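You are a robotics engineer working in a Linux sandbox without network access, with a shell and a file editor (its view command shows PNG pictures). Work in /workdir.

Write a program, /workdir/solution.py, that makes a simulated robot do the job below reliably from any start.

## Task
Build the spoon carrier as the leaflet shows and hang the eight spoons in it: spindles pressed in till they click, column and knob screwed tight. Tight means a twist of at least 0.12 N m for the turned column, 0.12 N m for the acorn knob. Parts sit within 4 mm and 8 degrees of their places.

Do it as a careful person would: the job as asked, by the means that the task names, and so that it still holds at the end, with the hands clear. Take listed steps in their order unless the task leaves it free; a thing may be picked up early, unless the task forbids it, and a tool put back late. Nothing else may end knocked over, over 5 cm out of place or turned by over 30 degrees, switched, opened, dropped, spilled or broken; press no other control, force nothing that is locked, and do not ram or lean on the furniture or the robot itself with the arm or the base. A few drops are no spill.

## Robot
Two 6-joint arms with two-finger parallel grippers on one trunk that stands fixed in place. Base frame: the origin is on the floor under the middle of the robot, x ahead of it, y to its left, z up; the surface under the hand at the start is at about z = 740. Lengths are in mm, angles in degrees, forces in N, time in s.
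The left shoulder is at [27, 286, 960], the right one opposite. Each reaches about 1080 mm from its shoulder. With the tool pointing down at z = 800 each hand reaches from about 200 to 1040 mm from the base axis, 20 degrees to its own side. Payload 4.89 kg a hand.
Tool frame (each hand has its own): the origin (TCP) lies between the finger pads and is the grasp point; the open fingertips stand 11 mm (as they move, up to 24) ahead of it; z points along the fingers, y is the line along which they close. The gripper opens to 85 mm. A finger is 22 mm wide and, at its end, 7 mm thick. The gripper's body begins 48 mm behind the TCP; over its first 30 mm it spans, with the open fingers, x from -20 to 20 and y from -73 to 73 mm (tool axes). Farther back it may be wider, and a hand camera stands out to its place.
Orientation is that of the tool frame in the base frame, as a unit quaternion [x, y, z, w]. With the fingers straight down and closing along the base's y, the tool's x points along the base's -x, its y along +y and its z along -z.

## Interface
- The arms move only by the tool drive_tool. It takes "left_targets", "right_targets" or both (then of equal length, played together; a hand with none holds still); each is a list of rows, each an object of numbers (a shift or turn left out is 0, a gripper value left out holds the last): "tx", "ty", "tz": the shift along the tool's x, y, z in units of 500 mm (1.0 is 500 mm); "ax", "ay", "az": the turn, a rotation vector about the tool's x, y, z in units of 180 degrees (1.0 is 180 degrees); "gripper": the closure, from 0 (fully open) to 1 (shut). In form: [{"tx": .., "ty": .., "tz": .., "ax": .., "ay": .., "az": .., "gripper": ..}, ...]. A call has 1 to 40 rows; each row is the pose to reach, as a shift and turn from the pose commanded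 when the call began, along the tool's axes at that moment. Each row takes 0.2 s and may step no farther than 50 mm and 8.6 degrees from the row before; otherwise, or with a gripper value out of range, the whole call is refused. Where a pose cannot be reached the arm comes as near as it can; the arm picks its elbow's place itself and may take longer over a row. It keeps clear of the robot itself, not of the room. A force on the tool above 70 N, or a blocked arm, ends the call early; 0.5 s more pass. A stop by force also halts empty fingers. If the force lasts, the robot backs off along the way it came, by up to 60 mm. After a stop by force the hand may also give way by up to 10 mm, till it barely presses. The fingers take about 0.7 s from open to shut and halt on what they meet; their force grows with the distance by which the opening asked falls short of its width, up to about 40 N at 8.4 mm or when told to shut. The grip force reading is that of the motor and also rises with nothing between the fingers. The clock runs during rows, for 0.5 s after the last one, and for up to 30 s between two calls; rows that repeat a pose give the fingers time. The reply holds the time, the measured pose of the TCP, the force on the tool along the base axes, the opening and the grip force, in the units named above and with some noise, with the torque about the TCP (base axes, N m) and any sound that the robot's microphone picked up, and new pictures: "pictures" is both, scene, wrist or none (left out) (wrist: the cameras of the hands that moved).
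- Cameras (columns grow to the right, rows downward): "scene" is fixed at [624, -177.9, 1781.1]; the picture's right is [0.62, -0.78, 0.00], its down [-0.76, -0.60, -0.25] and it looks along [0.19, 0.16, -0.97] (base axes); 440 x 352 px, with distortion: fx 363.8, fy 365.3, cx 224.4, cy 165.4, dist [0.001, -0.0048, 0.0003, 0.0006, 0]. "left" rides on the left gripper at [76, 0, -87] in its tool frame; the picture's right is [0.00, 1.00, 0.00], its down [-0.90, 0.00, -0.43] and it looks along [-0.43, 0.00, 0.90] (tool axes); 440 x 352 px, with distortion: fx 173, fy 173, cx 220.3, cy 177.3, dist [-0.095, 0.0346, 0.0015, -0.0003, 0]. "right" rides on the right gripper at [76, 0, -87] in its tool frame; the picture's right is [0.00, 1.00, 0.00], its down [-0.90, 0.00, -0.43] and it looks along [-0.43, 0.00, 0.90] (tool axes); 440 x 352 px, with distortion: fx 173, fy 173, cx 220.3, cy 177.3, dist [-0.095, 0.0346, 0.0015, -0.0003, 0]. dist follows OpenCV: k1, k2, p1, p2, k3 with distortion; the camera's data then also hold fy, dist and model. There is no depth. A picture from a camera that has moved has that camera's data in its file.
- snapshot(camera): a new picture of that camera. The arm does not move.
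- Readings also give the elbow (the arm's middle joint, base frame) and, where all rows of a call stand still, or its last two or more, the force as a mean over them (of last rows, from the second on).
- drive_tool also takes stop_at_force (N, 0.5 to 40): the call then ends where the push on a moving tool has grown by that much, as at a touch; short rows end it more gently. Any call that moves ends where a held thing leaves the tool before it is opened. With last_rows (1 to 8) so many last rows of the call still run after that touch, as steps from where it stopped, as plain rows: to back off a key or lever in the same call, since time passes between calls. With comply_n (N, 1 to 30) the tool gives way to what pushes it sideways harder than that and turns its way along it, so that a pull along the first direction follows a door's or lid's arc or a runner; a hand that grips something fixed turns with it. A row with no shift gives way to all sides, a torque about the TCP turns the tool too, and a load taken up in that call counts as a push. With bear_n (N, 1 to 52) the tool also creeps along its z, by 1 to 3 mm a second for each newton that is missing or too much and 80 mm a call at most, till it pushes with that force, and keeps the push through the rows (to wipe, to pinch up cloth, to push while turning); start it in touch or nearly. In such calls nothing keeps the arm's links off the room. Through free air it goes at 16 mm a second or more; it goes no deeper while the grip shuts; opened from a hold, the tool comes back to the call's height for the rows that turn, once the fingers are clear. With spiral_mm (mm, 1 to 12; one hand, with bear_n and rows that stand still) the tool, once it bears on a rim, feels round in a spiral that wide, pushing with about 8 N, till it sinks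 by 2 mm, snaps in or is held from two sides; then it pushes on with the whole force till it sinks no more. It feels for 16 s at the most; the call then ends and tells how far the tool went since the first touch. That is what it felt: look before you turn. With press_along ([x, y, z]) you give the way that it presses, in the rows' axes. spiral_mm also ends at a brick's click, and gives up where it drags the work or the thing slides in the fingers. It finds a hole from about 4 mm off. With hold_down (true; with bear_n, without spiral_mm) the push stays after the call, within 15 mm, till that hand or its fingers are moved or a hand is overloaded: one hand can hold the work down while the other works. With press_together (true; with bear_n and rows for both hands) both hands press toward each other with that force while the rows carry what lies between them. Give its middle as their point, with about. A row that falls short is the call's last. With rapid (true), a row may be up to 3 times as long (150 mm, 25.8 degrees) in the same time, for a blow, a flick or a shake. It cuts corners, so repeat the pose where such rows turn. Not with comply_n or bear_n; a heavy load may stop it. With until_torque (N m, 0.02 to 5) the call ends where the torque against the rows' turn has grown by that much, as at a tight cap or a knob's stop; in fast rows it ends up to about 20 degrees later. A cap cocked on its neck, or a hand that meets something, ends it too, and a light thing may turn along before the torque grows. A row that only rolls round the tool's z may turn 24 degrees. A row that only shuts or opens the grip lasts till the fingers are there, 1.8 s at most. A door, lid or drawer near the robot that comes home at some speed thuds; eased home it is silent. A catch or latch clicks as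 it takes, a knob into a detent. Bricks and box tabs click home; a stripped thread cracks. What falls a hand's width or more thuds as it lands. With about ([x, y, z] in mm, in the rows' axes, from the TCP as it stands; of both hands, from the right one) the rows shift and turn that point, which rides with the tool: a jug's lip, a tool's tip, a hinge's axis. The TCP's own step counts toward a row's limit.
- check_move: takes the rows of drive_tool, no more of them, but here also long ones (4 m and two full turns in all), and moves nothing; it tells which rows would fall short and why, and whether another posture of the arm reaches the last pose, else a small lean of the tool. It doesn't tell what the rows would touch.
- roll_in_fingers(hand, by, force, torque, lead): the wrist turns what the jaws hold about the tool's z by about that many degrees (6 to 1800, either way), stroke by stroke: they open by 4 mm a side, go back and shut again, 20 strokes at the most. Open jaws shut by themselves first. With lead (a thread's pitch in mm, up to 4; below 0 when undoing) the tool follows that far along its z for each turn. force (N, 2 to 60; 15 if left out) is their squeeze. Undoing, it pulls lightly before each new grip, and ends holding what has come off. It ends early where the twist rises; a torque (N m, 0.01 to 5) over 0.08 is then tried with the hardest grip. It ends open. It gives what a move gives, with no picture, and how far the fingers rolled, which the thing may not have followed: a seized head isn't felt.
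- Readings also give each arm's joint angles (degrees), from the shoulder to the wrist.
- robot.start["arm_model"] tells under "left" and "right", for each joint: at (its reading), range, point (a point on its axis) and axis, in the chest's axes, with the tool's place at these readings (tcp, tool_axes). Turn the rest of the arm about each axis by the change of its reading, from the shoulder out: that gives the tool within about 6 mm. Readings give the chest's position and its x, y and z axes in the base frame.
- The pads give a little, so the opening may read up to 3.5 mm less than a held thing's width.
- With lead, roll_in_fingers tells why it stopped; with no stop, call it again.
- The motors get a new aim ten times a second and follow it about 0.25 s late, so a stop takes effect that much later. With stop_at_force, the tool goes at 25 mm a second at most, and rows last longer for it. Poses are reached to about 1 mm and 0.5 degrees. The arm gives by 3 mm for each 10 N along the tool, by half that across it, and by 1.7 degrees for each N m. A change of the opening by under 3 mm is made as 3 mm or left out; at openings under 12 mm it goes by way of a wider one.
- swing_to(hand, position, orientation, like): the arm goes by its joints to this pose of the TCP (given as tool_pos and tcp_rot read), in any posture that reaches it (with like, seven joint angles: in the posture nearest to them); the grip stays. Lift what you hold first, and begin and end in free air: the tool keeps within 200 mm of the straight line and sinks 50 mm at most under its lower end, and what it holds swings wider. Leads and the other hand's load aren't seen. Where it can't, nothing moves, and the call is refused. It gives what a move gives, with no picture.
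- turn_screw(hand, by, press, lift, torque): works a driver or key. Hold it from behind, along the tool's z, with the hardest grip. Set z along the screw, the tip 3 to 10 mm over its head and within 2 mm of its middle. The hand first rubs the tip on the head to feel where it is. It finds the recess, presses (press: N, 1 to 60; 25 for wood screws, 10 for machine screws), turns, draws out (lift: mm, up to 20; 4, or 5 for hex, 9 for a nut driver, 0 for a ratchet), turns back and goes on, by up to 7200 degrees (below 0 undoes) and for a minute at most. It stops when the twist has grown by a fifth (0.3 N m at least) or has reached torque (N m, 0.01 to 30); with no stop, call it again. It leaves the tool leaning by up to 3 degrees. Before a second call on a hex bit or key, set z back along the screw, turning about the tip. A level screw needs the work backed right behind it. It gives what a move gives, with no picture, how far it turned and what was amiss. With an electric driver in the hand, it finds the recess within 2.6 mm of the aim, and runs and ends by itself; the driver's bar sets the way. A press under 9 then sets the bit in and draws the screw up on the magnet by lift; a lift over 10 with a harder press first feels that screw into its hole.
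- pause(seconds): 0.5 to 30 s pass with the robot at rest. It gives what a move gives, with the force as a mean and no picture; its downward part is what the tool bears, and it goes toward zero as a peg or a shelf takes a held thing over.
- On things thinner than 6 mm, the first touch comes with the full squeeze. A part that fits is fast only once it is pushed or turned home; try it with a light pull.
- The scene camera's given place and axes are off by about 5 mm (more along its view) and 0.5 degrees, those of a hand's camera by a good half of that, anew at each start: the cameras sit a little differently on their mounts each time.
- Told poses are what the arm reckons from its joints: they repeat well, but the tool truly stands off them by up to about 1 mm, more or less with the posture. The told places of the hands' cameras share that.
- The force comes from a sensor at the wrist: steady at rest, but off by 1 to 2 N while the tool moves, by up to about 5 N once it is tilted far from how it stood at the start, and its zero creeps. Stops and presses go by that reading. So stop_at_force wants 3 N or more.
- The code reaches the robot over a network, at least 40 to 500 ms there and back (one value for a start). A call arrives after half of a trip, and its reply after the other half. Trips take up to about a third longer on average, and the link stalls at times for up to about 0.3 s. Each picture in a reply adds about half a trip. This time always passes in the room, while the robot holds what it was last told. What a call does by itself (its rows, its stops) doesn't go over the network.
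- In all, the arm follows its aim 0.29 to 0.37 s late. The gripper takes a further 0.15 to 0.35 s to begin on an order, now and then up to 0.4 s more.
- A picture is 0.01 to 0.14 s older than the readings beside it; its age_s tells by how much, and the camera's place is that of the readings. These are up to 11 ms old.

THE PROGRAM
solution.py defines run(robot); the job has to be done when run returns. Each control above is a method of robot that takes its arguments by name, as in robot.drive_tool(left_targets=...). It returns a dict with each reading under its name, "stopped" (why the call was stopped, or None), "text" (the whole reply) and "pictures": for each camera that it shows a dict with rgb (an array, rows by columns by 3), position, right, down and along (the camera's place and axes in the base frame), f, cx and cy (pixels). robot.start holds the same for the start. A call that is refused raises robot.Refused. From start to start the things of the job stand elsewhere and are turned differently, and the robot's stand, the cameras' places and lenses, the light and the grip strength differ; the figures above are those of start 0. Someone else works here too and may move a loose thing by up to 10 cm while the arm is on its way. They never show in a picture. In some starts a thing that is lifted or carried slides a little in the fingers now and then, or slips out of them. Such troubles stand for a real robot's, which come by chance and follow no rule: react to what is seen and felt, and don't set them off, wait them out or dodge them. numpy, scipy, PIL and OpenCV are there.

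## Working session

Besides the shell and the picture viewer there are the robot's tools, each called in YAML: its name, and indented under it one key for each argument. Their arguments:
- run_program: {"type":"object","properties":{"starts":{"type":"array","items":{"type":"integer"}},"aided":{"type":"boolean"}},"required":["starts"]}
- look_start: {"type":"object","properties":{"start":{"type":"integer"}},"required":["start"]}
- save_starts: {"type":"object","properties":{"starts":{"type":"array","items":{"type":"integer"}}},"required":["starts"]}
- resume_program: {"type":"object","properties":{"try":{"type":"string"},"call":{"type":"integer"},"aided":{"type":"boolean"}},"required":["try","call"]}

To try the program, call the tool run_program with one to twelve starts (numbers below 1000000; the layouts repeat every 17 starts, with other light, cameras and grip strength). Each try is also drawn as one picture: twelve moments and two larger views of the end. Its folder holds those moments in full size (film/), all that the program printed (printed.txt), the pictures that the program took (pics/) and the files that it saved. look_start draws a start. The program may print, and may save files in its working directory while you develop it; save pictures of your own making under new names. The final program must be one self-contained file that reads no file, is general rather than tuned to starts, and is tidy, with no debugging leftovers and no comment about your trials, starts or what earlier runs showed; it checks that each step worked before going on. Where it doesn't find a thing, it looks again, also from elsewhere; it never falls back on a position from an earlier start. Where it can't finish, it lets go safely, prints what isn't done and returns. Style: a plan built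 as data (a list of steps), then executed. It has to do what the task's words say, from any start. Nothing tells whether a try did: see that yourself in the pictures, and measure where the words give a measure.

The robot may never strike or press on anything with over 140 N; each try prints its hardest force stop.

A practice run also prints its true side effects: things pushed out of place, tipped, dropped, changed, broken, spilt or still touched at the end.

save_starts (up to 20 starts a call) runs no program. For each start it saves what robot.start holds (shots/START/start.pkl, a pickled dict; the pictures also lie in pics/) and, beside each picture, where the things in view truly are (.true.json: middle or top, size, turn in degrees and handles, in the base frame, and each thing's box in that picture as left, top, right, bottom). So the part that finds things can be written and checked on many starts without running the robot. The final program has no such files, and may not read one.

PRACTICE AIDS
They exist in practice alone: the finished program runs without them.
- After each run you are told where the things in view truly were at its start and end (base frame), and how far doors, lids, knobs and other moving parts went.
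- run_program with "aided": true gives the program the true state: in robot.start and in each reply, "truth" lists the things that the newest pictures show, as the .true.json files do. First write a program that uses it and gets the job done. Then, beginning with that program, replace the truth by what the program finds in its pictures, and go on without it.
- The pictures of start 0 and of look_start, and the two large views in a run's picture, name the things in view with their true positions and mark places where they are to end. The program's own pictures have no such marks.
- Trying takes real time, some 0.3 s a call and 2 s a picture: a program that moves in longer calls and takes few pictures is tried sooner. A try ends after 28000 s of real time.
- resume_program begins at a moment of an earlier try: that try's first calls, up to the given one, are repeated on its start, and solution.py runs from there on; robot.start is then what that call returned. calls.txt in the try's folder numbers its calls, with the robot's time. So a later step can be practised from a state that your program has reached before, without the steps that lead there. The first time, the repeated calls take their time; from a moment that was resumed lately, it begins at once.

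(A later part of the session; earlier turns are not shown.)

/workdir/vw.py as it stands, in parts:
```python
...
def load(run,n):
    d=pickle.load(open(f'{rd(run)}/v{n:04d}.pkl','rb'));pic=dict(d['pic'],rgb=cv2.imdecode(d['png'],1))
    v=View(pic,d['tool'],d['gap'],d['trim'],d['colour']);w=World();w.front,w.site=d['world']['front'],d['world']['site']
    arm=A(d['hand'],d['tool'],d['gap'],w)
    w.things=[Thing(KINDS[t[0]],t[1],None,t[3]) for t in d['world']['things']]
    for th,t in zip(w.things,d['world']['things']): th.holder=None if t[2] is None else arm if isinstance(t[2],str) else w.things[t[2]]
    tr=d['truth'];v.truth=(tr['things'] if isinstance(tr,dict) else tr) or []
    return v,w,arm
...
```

```bash
cd /workdir && for f in z6.py z7.py z8.py ds.py y1.py x1.py fake.py sigcheck.py z1.py; do echo "=== $f"; cat $f; done
```

```text
=== z6.py
from z5 import *
def model(rim,base,tip,wide,neck,hw,th,sw,sh):
    mid,half=(base+tip)/2,(tip-base)/2
    dome=np.concatenate([ring(r,0,20)[:,[2,0,1]]*(1,wide,half)+(rim+(2.5-rim)*np.sqrt(1-r*r),0,mid) for r in (1,.85,.55)])
    box=lambda *pr:[np.concatenate([corners([-th,th],[-w,w],[s]) for s,w in np.linspace(a,b,2+int((b[0]-a[0])/12))]) for a,b in zip(pr,pr[1:])]
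    return [Layer('boxwood',box((0,3),(4,hw),(neck,hw))+box((neck,sw),(neck+sh,sw),(neck+6.5,7))+[dome])]
def score(par,sub,both=False):
    L=model(*par);res=[]
    for d,vs,T,up in sub:
        s=[]
        for u in (up,not up)[:1+both]:
            U=posed(T,u);s.append(fit(L,U,vs,(4,3,1.5,0,0,3),pose(at(U@SPOON.middle))@turn(Z,bearing(U[:3,2])))[1])
        res.append((s[0],s[0]-s[-1],up))
    return np.array(res)
par=np.array([-5,88,130.5,16,85,6,2.5,10.5,2.]);step=np.array([1,1.5,1,.5,1,.4,.5,1,1.5])
best=score(par,data[::2])[:,0].mean()
for rnd in range(3):
    for i in range(len(par)):
        for sg in (1,-1):
            p=par.copy();p[i]+=sg*step[i];s=score(p,data[::2])[:,0].mean()
            if s>best+.0005: best,par=s,p;break
    print(par.tolist(),best,flush=True)
res=score(par,data,True);print('up',(res[res[:,2]==1,1]*1000).round(),'down',(res[res[:,2]==0,1]*1000).round(),res[:,0].round(2).tolist())
=== z7.py
from vw import *
C=[(86,209,(877,215,762)),(90,519,(904,292,762)),(90,1021,(894,203,762)),(94,511,(896,174,762)),(88,673,(867,188,762)),(93,254,(900,198,762)),(88,1458,(779,-177,744)),(94,1008,(867,115,744)),(86,910,(762,-306,853))]
a=[];b=[]
for s,n,p in C:
    r=f'032_start{s}';ns=[m for m in calls(r) if m>=n][:6]
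    vs=[load(r,m)[0] for m in ns];v=max(vs,key=lambda v:unit(v.eye-p)[2]*(lookup(v.open,v.project(np.array([[p]],float)))[0,0]>.5))
    a.append(draw(v,[],p,half=75,k=2,text=f'{s} {n}'))
    v.picture=dict(v.picture,rgb=np.repeat((v.maps['boxwood'].clip(0,1)*255).astype(np.uint8)[...,None],3,2));b.append(draw(v,[],p,half=75,k=2))
sheet(a[:5]+b[:5]+a[5:]+[a[0]*0]+b[5:],5)
=== z8.py
from ds import *
COL=dict(orange=(0,160,255),red=(0,0,220),grey=(130,130,130),green=(0,170,0),blue=(255,0,0))
class Ax:
    def __init__(s):
        s.im=np.full((330,330,3),255,np.uint8)
        for t in np.arange(-.3,.61,.1): c=(0,0,0) if abs(t)<.01 else (220,)*3;cv2.line(s.im,s.p(t,-1),s.p(t,1),c);cv2.line(s.im,s.p(-1,t),s.p(1,t),c)
    def p(s,x,y): return int((x+.3)*450),int(330-(y+.12)*450)
    def plot(s,x,y,_,color,ms):
        for a,b in zip(x,y): cv2.circle(s.im,s.p(a,b),1,COL[color],-1)
C=[(86,209,(873,197,762)),(90,1021,(894,203,762)),(94,511,(896,174,762)),(88,673,(867,188,762)),(93,254,(900,198,762)),(83,297,(886,342,762)),(88,1458,(779,-177,744)),(94,1008,(867,115,744)),(86,910,(762,-306,853)),(85,859,(860,-233,854)),(89,242,(916,290,762)),(91,1028,(843,-194,744))]
ax=np.array([Ax() for _ in C]);rng=np.random.default_rng(0)
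for (s,n,p),A in zip(C,ax.ravel()):
    r=f'032_start{s}';ns=[m for m in calls(r) if m>=n][:6];p=np.array(p,float)
    for m in ns:
        v,w,arm=load(r,m);even=v.rgb/v.table_colour;g=even.mean(2);l=blur(g*v.open,5)/(blur(v.open,5)+1e-3)+10
        F=np.stack([(even[...,0]-even[...,1])/l,(even[...,1]-even[...,2])/l],-1).astype(np.float32)
        def add(pts,col,others):
            ok=(lookup(v.open,v.project(pts)[None])[0]>.9)&in_sight(v,pts,others)
            f=lookup(F,v.project(pts)[None])[0][ok];A.plot(f[:,0],f[:,1],'.',color=col,ms=2)
        U=lambda n,a,b,z:np.c_[rng.uniform(-a,a,n),rng.uniform(-b,b,n),np.full(n,z)]
        away=lambda P_:P_[norm((P_-p)[:,:2])>70]
        add(away(apply(w.one(BLOCK).pose,U(150,115,12,15.5))),'orange',[t for t in w.things if t.kind is not BLOCK])
        add(away(apply(w.one(RACK).pose,U(150,15,115,109))),'red',[t for t in w.things if t.kind is not RACK])
        add(away(p*(1,1,0)+U(150,130,130,740)),'grey',w.things)
        add(p+U(60,2.5,2.5,0),'green',[])
        for t in w.all(SPINDLE)+w.all(SPOON):
            if t.holder is not None: add(apply(t.pose,U(6,1,1,0)+np.outer(rng.uniform(*((20,55) if t.kind is SPINDLE else (100,120)),6),Z)),'blue',w.without(t))
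    cv2.putText(A.im,f'{s} {v.table_colour*100}',(3,14),0,.45,(0,0,0))
sheet([A.im for A in ax],4)
=== ds.py
"""dataset: every find of a stray spindle/spoon in a run"""
from vw import *
import re
def finds(pattern,kind):
    for d in sorted(glob.glob('runs/'+pattern)):
        L=open(d+'/log.txt').read().split('\n');start=0
        for i,l in enumerate(L):
            if l.startswith(('FIND','CONFIRM','PICK','DRAGGED','DEVDROP','STEP')):
                if l.startswith(f'FIND {kind} ') and not l.startswith(('FIND spoon rack','FIND spindle block')):
                    ns=[int(x.split()[0]) for x in L[start:i] if x.endswith(' look')]
                    if ns: yield d,ns,not L[i-1].startswith('TROUBLE'),l,[x for x in L[start:i] if x.startswith('  locate')]
                start=i
def stray(d,ns,kind):
    """world at the first view, the thing sought, and the true candidates that no known part explains"""
    v,w,arm=load(d,ns[0])
    c=[t for t in w.things if t.kind.name==kind and t.lost] or [t for t in w.things if t.kind.name==kind and t.holder is None]
    th=c[0];known=[t.middle for t in w.things if t.kind.name==kind and t is not th]
    tr={}
    for n in ns[:5]:
        for t in load(d,n)[0].truth:
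            if t['name']==TRUE_NAME[kind] and min(norm(k-t['centre']) for k in known)>7: tr[tuple(np.round(t['centre'],-1))]=t
    return w,th,list(tr.values())
=== y1.py
"""planner coverage for stray parts (kinematic)"""
import fake,sol,sys,time,pickle
from sol import *
from fake import Fake,CO,PK
np.set_printoptions(precision=0,suppress=True,linewidth=170)
WS=pickle.load(open('tmp/worlds.pkl','rb'))
def setup(i,kind,rng):
    w,front=WS[i][:-1],WS[i][-1][1]
    r=Fake();cell=Cell(r);r.cell=cell;W=cell.world;K={k.name:k for k in (LEAFLET,RACK,BLOCK,SLOTTED,SMALL,FOOT,COLUMN,KNOB)}
    W.things=[Thing(K[n],T) for n,T in w];W.front=front
    b=W.one(BLOCK)
    if b.pose[1,0]>0: b.local=b.local@turn(Z,180)
    for k,(holder,places,*_) in SUPPLY.items(): W.things+=[Thing(k,l,W.one(holder)) for l in places]
    class V:
        def __init__(s,arm): s.eye=at(arm.pose@pose(CAMERA));r.t+=.5;r.n+=1
    Arm.look=lambda a:V(a);sol.confirm=lambda *a:True
    sol.locate=lambda w,t,*a:(1,t.pose,None)
    log=[]
    def co(arm,part,tool,hold):
        r.width=hold.width;CO(arm,part,tool,hold);r.width=0
    def pk(arm,m):
        j=[g is m.grasp for g in m.part.kind.grasps].index(True)
        log.append(f"{'' if m.seat.in_carrier else '>'+(m.seat.holder.kind.name[-5:] if m.seat.holder else 'table')}:{arm.name[0]}{j}");PK(arm,m)
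    def dg(cell,part):
        hand,tool,pull=plan_drag(cell.world,part);arm=cell.use(hand)
        arm.travel(shift(Z, 6) @ tool @ shift(Z, -BACK_OFF), 0)
        part.local=pose(pull)@part.local;log.append(f'drag{norm(pull):.0f}')
    sol.close_on,sol.pick,sol.twist,sol.drag=co,pk,lambda a:True,dg
    f=f'tmp/stage_{i}_{kind.name}.pkl'
    import os
    if os.path.exists(f):
        s=pickle.load(open(f,'rb'));W.site=s[0]
        for th,(l,h) in zip(W.things,s[1]): th.local,th.holder=l,None if h is None else W.things[h]
    else:
        for st in PLAN[1:5 if kind is SPINDLE else 15]: assert attempt(cell,st)
        cell.use(None)
        pickle.dump((W.site,[(t.local,None if t.holder is None else W.things.index(t.holder)) for t in W.things]),open(f,'wb'))
    n=rng.integers(8);parts=[W.all(kind)[j] for j in rng.permutation(8)]
    for p in parts[:n]:
        s=W.seats(ASSEMBLY,kind);s=s[rng.integers(len(s))];p.put(s.pose,s.holder)
    log.clear()
    return cell,parts[n],n,log
def scatter(W,part,rng):
    kind=part.kind;a=at(part.pose);c=at(W.one(FOOT).pose)
    while True:
        t=max(0,rng.uniform(-.6,1));p=a+t*(c-a)+rng.normal(0,60,3);p[2]=TABLE
        T=pose(p)@turn(Z,rng.uniform(0,360))@kind.rests[rng.integers(len(kind.rests)) if FLIP else 0]
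        for lift in (0,16,109):
            U=shift(Z,lift+.2)@T;P=apply(U,kind.points)
            if distance(W.without(part),P,5).min()>0.05 and W.inland(P).min()>0:
                if lift==0 or distance([W.one(BLOCK if lift==16 else RACK)],(at(U@kind.middle)-8*Z)[None],1)[0]==0: return U
FLIP=False
if __name__=='__main__':
    kind={'spindle':SPINDLE,'spoon':SPOON}[sys.argv[1]];FLIP=len(sys.argv)>4
    for seed in range(int(sys.argv[2]),int(sys.argv[3])):
        rng=np.random.default_rng(seed);cell,part,n,log=setup(seed%17,kind,rng);W=cell.world
        T=scatter(W,part,rng);part.put(T);P=apply(T,kind.points);t=time.time()
        info=f"{seed} n{n} {part.middle} z{T[2,0]:.0f} d:"+" ".join(f"{k.name[-5:]}{distance([W.one(k)],P,99).min():.0f}" for k in (FOOT,BLOCK,RACK) if distance([W.one(k)],P,99).min()<99)
        try:
            while part.holder is not W.one(SLOTTED): n+=1;mount(cell,kind,n)
            res='OK'
        except Trouble as e: res=f'FAIL {e}'
        print(info,res,*log,f'cpu{time.time()-t:.0f}',flush=True)
=== x1.py
from vw import *
import time
# the real survey / locate / confirm, on saved pictures
for run in sys.argv[1:]:
    ns = calls(run)[:8]; raw = [load(run, n)[0] for n in ns]
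    hands = [pickle.load(open(f'{rd(run)}/v{n:04d}.pkl', 'rb'))['hand'] for n in ns]
    vs = []
    for h in HANDS:
        own = [v for v, hh in zip(raw, hands) if hh == h]; trim = calibrate(own); col = np.median([v.table_colour for v in own], 0)
        vs += [View(v.picture, v.tool, 85, trim, col) for v in own]
    sol.overview = lambda c, s=0: vs
    class C: world = World(); arm = type('a', (), dict(table_colour=None))
    survey(C); w = C.world; out = []
    truth = [t for v in raw for t in v.truth]
    for th in w.things:
        c = [t for t in truth if t['name'] == TRUE_NAME.get(th.kind.name)]
        if c and (th.holder is None or th is w.all(th.kind)[0]): out.append(f"{th.kind.name[:5]} {min(norm(th.middle - t['centre']) for t in c):.0f}")
    print(run, *out)
    if run == sys.argv[1]:
        for k in (KNOB, BLOCK, SPOON, SPINDLE, SLOTTED):
            th = w.one(k); r = locate(w, th, vs[:3], np.repeat(th.middle[:2], 2) + (-140, 140, -140, 140)); print(k.name, r[0], confirm(w, th.root, vs[0]))
=== fake.py
"""kinematic dry run: planning only"""
import sol,sys,time,pickle
from sol import *
np.set_printoptions(precision=1,suppress=True,linewidth=170)
class Fake:
    class Refused(Exception): pass
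    def __init__(s):
        s.T={'left':pose((536,165,1004))@DOWN,'right':pose((632,-267,1092))@DOWN};s.g={'left':85.,'right':85.};s.t=0;s.start=s.rep();s.width=0;s.n=0
    def rep(s,**k):
        d=dict(stopped=None,clock=s.t)
        for h in HANDS: d.update({h+'_tool_pos':at(s.T[h]),h+'_tcp_rot':Rotation.from_matrix(s.T[h][:3,:3]).as_quat(),h+'_finger_gap':s.g[h],h+'_ft_torque':[0,0,0]})
        d.update(k);return d
    def drive_tool(s,**k):
        h='left' if 'left_targets' in k else 'right';rows=k[h+'_targets'];assert len(rows)<=40
        P=np.array([s.T[h]]+[s.T[h]@pose(np.array([r['tx'],r['ty'],r['tz']])*500)@spin(np.array([r['ax'],r['ay'],r['az']])*180) for r in rows])
        D=inverse(P[:-1])@P[1:];assert norm(at(D)).max()<48 and norm(rotation_vector(D)).max()<8.2,(norm(at(D)).max(),norm(rotation_vector(D)).max())
        s.T[h]=P[-1];s.t+=.2*len(rows)+.8
        if 'stop_at_force' in k and s.cell.arms[h].held is not None: s.T[h]=shift(Z,7)@P[-1];return s.rep(stopped='force') if len(rows)<21 or norm(at(D[-1]))<.1 else (s.T.__setitem__(h,P[-1]) or s.rep())
        if 'gripper' in rows[-1]: s.g[h]=max((1-rows[-1]['gripper'])*85,s.width)
        if 'bear_n' in k: return s.rep(heard='snap',stopped='x')
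        if 'until_torque' in k: return s.rep(stopped='torque grew')
        return s.rep()
    def roll_in_fingers(s,**k): s.t+=140;return s.rep(stopped='x',**{'fingers rolled':720})
def dry(w,front,verbose=False):
    r=Fake();cell=Cell(r);r.cell=cell;W=cell.world;K={k.name:k for k in (LEAFLET,RACK,BLOCK,SLOTTED,SMALL,FOOT,COLUMN,KNOB)}
    W.things=[Thing(K[n],T) for n,T in w];W.front=front
    b=W.one(BLOCK)
    if b.pose[1,0]>0: b.local=b.local@turn(Z,180)
    for kind,(holder,places,*_) in SUPPLY.items(): W.things+=[Thing(kind,l,W.one(holder)) for l in places]
    class V:
        def __init__(s,arm): s.eye=at(arm.pose@pose(CAMERA));r.t+=.5;r.n+=1
    Arm.look=lambda a:V(a);sol.confirm=lambda *a:True
    sol.locate=lambda w,t,*a:(1,t.pose,None)
    def co(arm,part,tool,hold):
        r.width=hold.width;CO(arm,part,tool,hold);r.width=0
    def tw(arm):
        return .2
    log=[]
    def pk(arm,m):
        c=handling(W,m.part.kind,[seat_of(m.part)],[m.part],[m.grasp],[arm.name])[0].min();c2=handling(W,m.part.kind,[m.seat],[m.part],[m.grasp],[arm.name])[0].min()
        j=[g is m.grasp for g in m.part.kind.grasps].index(True)
        log.append(f"{m.part.kind.name[:3]}{'' if m.seat.in_carrier else '>'}:{arm.name[0]}{j}/{c:.0f}/{c2:.0f}");PK(arm,m)
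    sol.close_on,sol.pick,sol.twist=co,pk,tw
    t=time.time();ok=True
    for st in PLAN[1:]:
        if not attempt(cell,st): ok=False;break
    print('OK' if ok else 'FAIL',W.site[:2].round(),f'{r.t:.0f}s {r.n}pics cpu{time.time()-t:.0f}',' '.join(log),flush=True)
    return ok
CO,PK=sol.close_on,sol.pick
if __name__=='__main__':
    W=pickle.load(open('tmp/worlds.pkl','rb'))
    for i in map(int,sys.argv[1:]):
        print(i,end=' ');dry(W[i][:-1],W[i][-1][1])
=== sigcheck.py
import ast, inspect, importlib.util, builtins, sys
spec = importlib.util.spec_from_file_location("sol", "sol.py"); m = importlib.util.module_from_spec(spec); sys.modules['sol']=m; spec.loader.exec_module(m)
tree = ast.parse(open("sol.py").read())
methods = {}
for c in (m.World, m.Arm, m.Cell, m.View, m.Thing):
    for n, f in vars(c).items():
        if inspect.isfunction(f): methods.setdefault(n, []).append(f)
for node in ast.walk(tree):
    if isinstance(node, ast.Call):
        if any(isinstance(a, ast.Starred) for a in node.args) or any(k.arg is None for k in node.keywords): continue
        fs, extra = [], 0
        if isinstance(node.func, ast.Name) and getattr(getattr(m, node.func.id, None), "__module__", "") == "sol": fs = [getattr(m, node.func.id)]
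        elif isinstance(node.func, ast.Attribute) and node.func.attr in methods and node.func.attr not in ("all",): fs, extra = methods[node.func.attr], 1
        ok = not fs
        for f in fs:
            try: inspect.signature(f).bind(*[0] * (len(node.args) + extra), **{k.arg: 0 for k in node.keywords}); ok = True
            except TypeError as e: pass
            except ValueError: ok = True
        if not ok: print("line", node.lineno, ast.unparse(node)[:100])
# undefined names
import symtable
def walk(t):
    for s in t.get_symbols():
        if s.is_global() and s.is_referenced() and not hasattr(m, s.get_name()) and not hasattr(builtins, s.get_name()): print("undefined", s.get_name(), t.get_name())
    for c in t.get_children(): walk(c)
walk(symtable.symtable(open("sol.py").read(), "sol.py", "exec"))
used = {n.id for n in ast.walk(tree) if isinstance(n, ast.Name) and isinstance(n.ctx, ast.Load)} | {n.attr for n in ast.walk(tree) if isinstance(n, ast.Attribute)}
for n in list(vars(m)) + list(methods):
    if not n.startswith("_") and n not in used and n != "run": print("unused", n)
for i, l in enumerate(open("sol.py"), 1):
    if len(l) > 121: print("long line", i)
=== z1.py
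import glob,re,sys
for f in sorted(glob.glob('runs/*/log.txt')):
    if f[5:8]<sys.argv[1]: continue
    L=open(f).read().split('\n');n=0;last=None;out=[]
    for i,l in enumerate(L):
        if l.startswith('PICK'): n+=1;last=i
        if l.startswith('TROUBLE') and ('slipped' in l or 'left the tool' in l) and last is not None and not any(x.startswith('DEVDROP') for x in L[last:i]):
            seg=[x for x in L[last:i] if re.match(r'  \d+ \d+s',x)]
            print(f[5:16],n,L[last][:38],'|',l[8:30])
            for x in seg[-3:]: print('      ',re.sub(r' +',' ',x)[:150])
```

```bash
cd /workdir && cat z5.py z4.py z3.py z2.py | head -120; python -c "
import pickle
for n in ('spoon','spindle','face'):
    d=pickle.load(open(f'tmp/ds_{n}.pkl','rb'));print(n,len(d),[type(x) for x in d[0]],d[0])
"
```

```text
from ds import *
data=[(d,[load(d,n)[0] for n in ns],T,up) for d,ns,T,up,t in pickle.load(open('tmp/ds_face.pkl','rb')) if abs(T[2,3]-744)<1]
def model(rim,mid,half,wide,neck):
    dome=np.concatenate([ring(r,0,20)[:,[2,0,1]]*(1,wide,half)+(rim+(2.5-rim)*np.sqrt(1-r*r),0,mid) for r in (1,.85,.55)])
    return [Layer('boxwood',lathe((0,3),(4,6),(neck,6),squash=.42)+lathe((neck-1,10.5),(neck+1,10.5),(neck+6,7),squash=.24)+[dome])]
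def posed(T,up):
    if (T[2,0]<0)!=up: T=T@turn(Z,180)
    yaw=bearing(T[:3,2]);mid=at(T@SPOON.middle)
    tip=0 if up else 1.5
    return pose((mid[0],mid[1],742.5 if up else 744.3))@turn(Z,yaw)@turn(Y,90-tip)@turn(Z,0 if up else 180)@inverse(SPOON.middle)
if __name__=='__main__':
  for par in [(-5.5,110,20.5,15.5,85),(-4,110,20.5,15.5,85),(-2.5,110,20.5,15.5,85),(-4,109,21.5,15.5,85),(-4,110,20.5,15,84),(-4,110,20.5,16,86)]:
    L=model(*par);res=[]
    for d,vs,T,up in data[::2]:
        s=[]
        for u in (up,not up):
            U=posed(T,u);s.append(fit(L,U,vs,(4,3,1.5,0,0,3),pose(at(U@SPOON.middle))@turn(Z,bearing(U[:3,2])))[1])
        res.append((s[0],s[0]-s[1],up))
    res=np.array(res);print(par,res[:,0].mean().round(4),'up',(res[res[:,2]==1,1]*1000).round(),'down',(res[res[:,2]==0,1]*1000).round(),flush=True)
from ds import *
out=[];ims=[];seen=set()
for d,ns,ok,tr in pickle.load(open('tmp/ds_spoon.pkl','rb')):
    if not ok or len(ns)>19: continue
    nxt=[n for n in calls(d) if n>ns[-1]][0]
    w=load(d,nxt)[1]
    c=[(norm(th.middle-t['centre']),th,t) for th in w.all(SPOON) for t in tr if th.holder is None and t['tilt']>60]
    if not c: continue
    e,th,t=min(c,key=lambda x:x[0])
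    if e>10: continue
    a=th.pose[:3,2];x=turn(Z,t['yaw'])[:3,0];up=np.cross(a,x)[2]
    out.append((d,ns[-3:],th.pose,up<0,t))
    print(d[-2:],ns[-1],f'{up:.2f}',end=' | ')
    if (d,up<0) in seen: continue
    seen.add((d,up<0))
    ims+=[draw(load(d,n)[0],[],at(th.pose@shift(Z,100)),half=33,k=4,text=f'{d[-2:]} {n} {"UP" if up<0 else "DOWN"}') for n in ns[-3:]]
pickle.dump(out,open('tmp/ds_face.pkl','wb'))
sheet(ims,6)
from ds import *
out=[];last=None
for d,ns,ok,l,loc in finds('032*','spindle'):
    w,th,tr=stray(d,ns,'spindle')
    key=(d,[tuple(np.round(np.array(t['centre'])/12)) for t in tr],ok)
    if key!=last: print(d[-2:],ns[0],len(ns),'ok ' if ok else 'NO ',re.sub(r'\.\d? ',' ',loc[-1][17:].replace(']',' ]')),'|',*[(np.array(t['centre'],int),t['tilt']) for t in tr])
    last=key
    out.append((d,ns,ok,tr))
pickle.dump(out,open('tmp/ds_spindle.pkl','wb'))
from vw import *
ims=[]
for s in (92,86,91):
    r=f'032_start{s}'
    for n in calls(r)[-2:]:
        v,w,a=load(r,n); ims.append(draw(v,[],at(w.one(FOOT).pose)+110*Z,half=75,k=4,text=f'{s} {n}'))
sheet(ims,3)
spoon 87 [<class 'str'>, <class 'list'>, <class 'bool'>, <class 'list'>] ('runs/032_start83', [702, 704, 706, 708, 710, 712, 714, 716, 719, 723, 725, 727, 730, 733, 735, 737], True, [{'name': 'boxwood spoon', 'centre': [718.0, -105.0, 744.0], 'size': [31.0, 8.0, 130.0], 'yaw': -92.0, 'tilt': 89, 'foot_top_z': [739.0, 748.0]}])
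spindle 188 [<class 'str'>, <class 'list'>, <class 'bool'>, <class 'list'>] ('runs/032_start83', [215, 217, 219, 221, 223, 225], True, [])
face 43 [<class 'str'>, <class 'list'>, <class 'numpy.ndarray'>, <class 'numpy.bool'>, <class 'dict'>] ('runs/032_start83', [733, 735, 737], array([[ 2.21832710e-16,  4.36768527e-02,  9.99045711e-01,
         6.55652749e+02],
       [-9.69820949e-18,  9.99045711e-01, -4.36768527e-02,
        -1.01739946e+02],
       [-1.00000000e+00,  0.00000000e+00,  2.22044605e-16,
         7.44000000e+02],
       [ 0.00000000e+00,  0.00000000e+00,  0.00000000e+00,
         1.00000000e+00]]), np.True_, {'name': 'boxwood spoon', 'centre': [718.0, -105.0, 744.0], 'size': [31.0, 8.0, 130.0], 'yaw': -92.0, 'tilt': 89, 'foot_top_z': [739.0, 748.0]})
```

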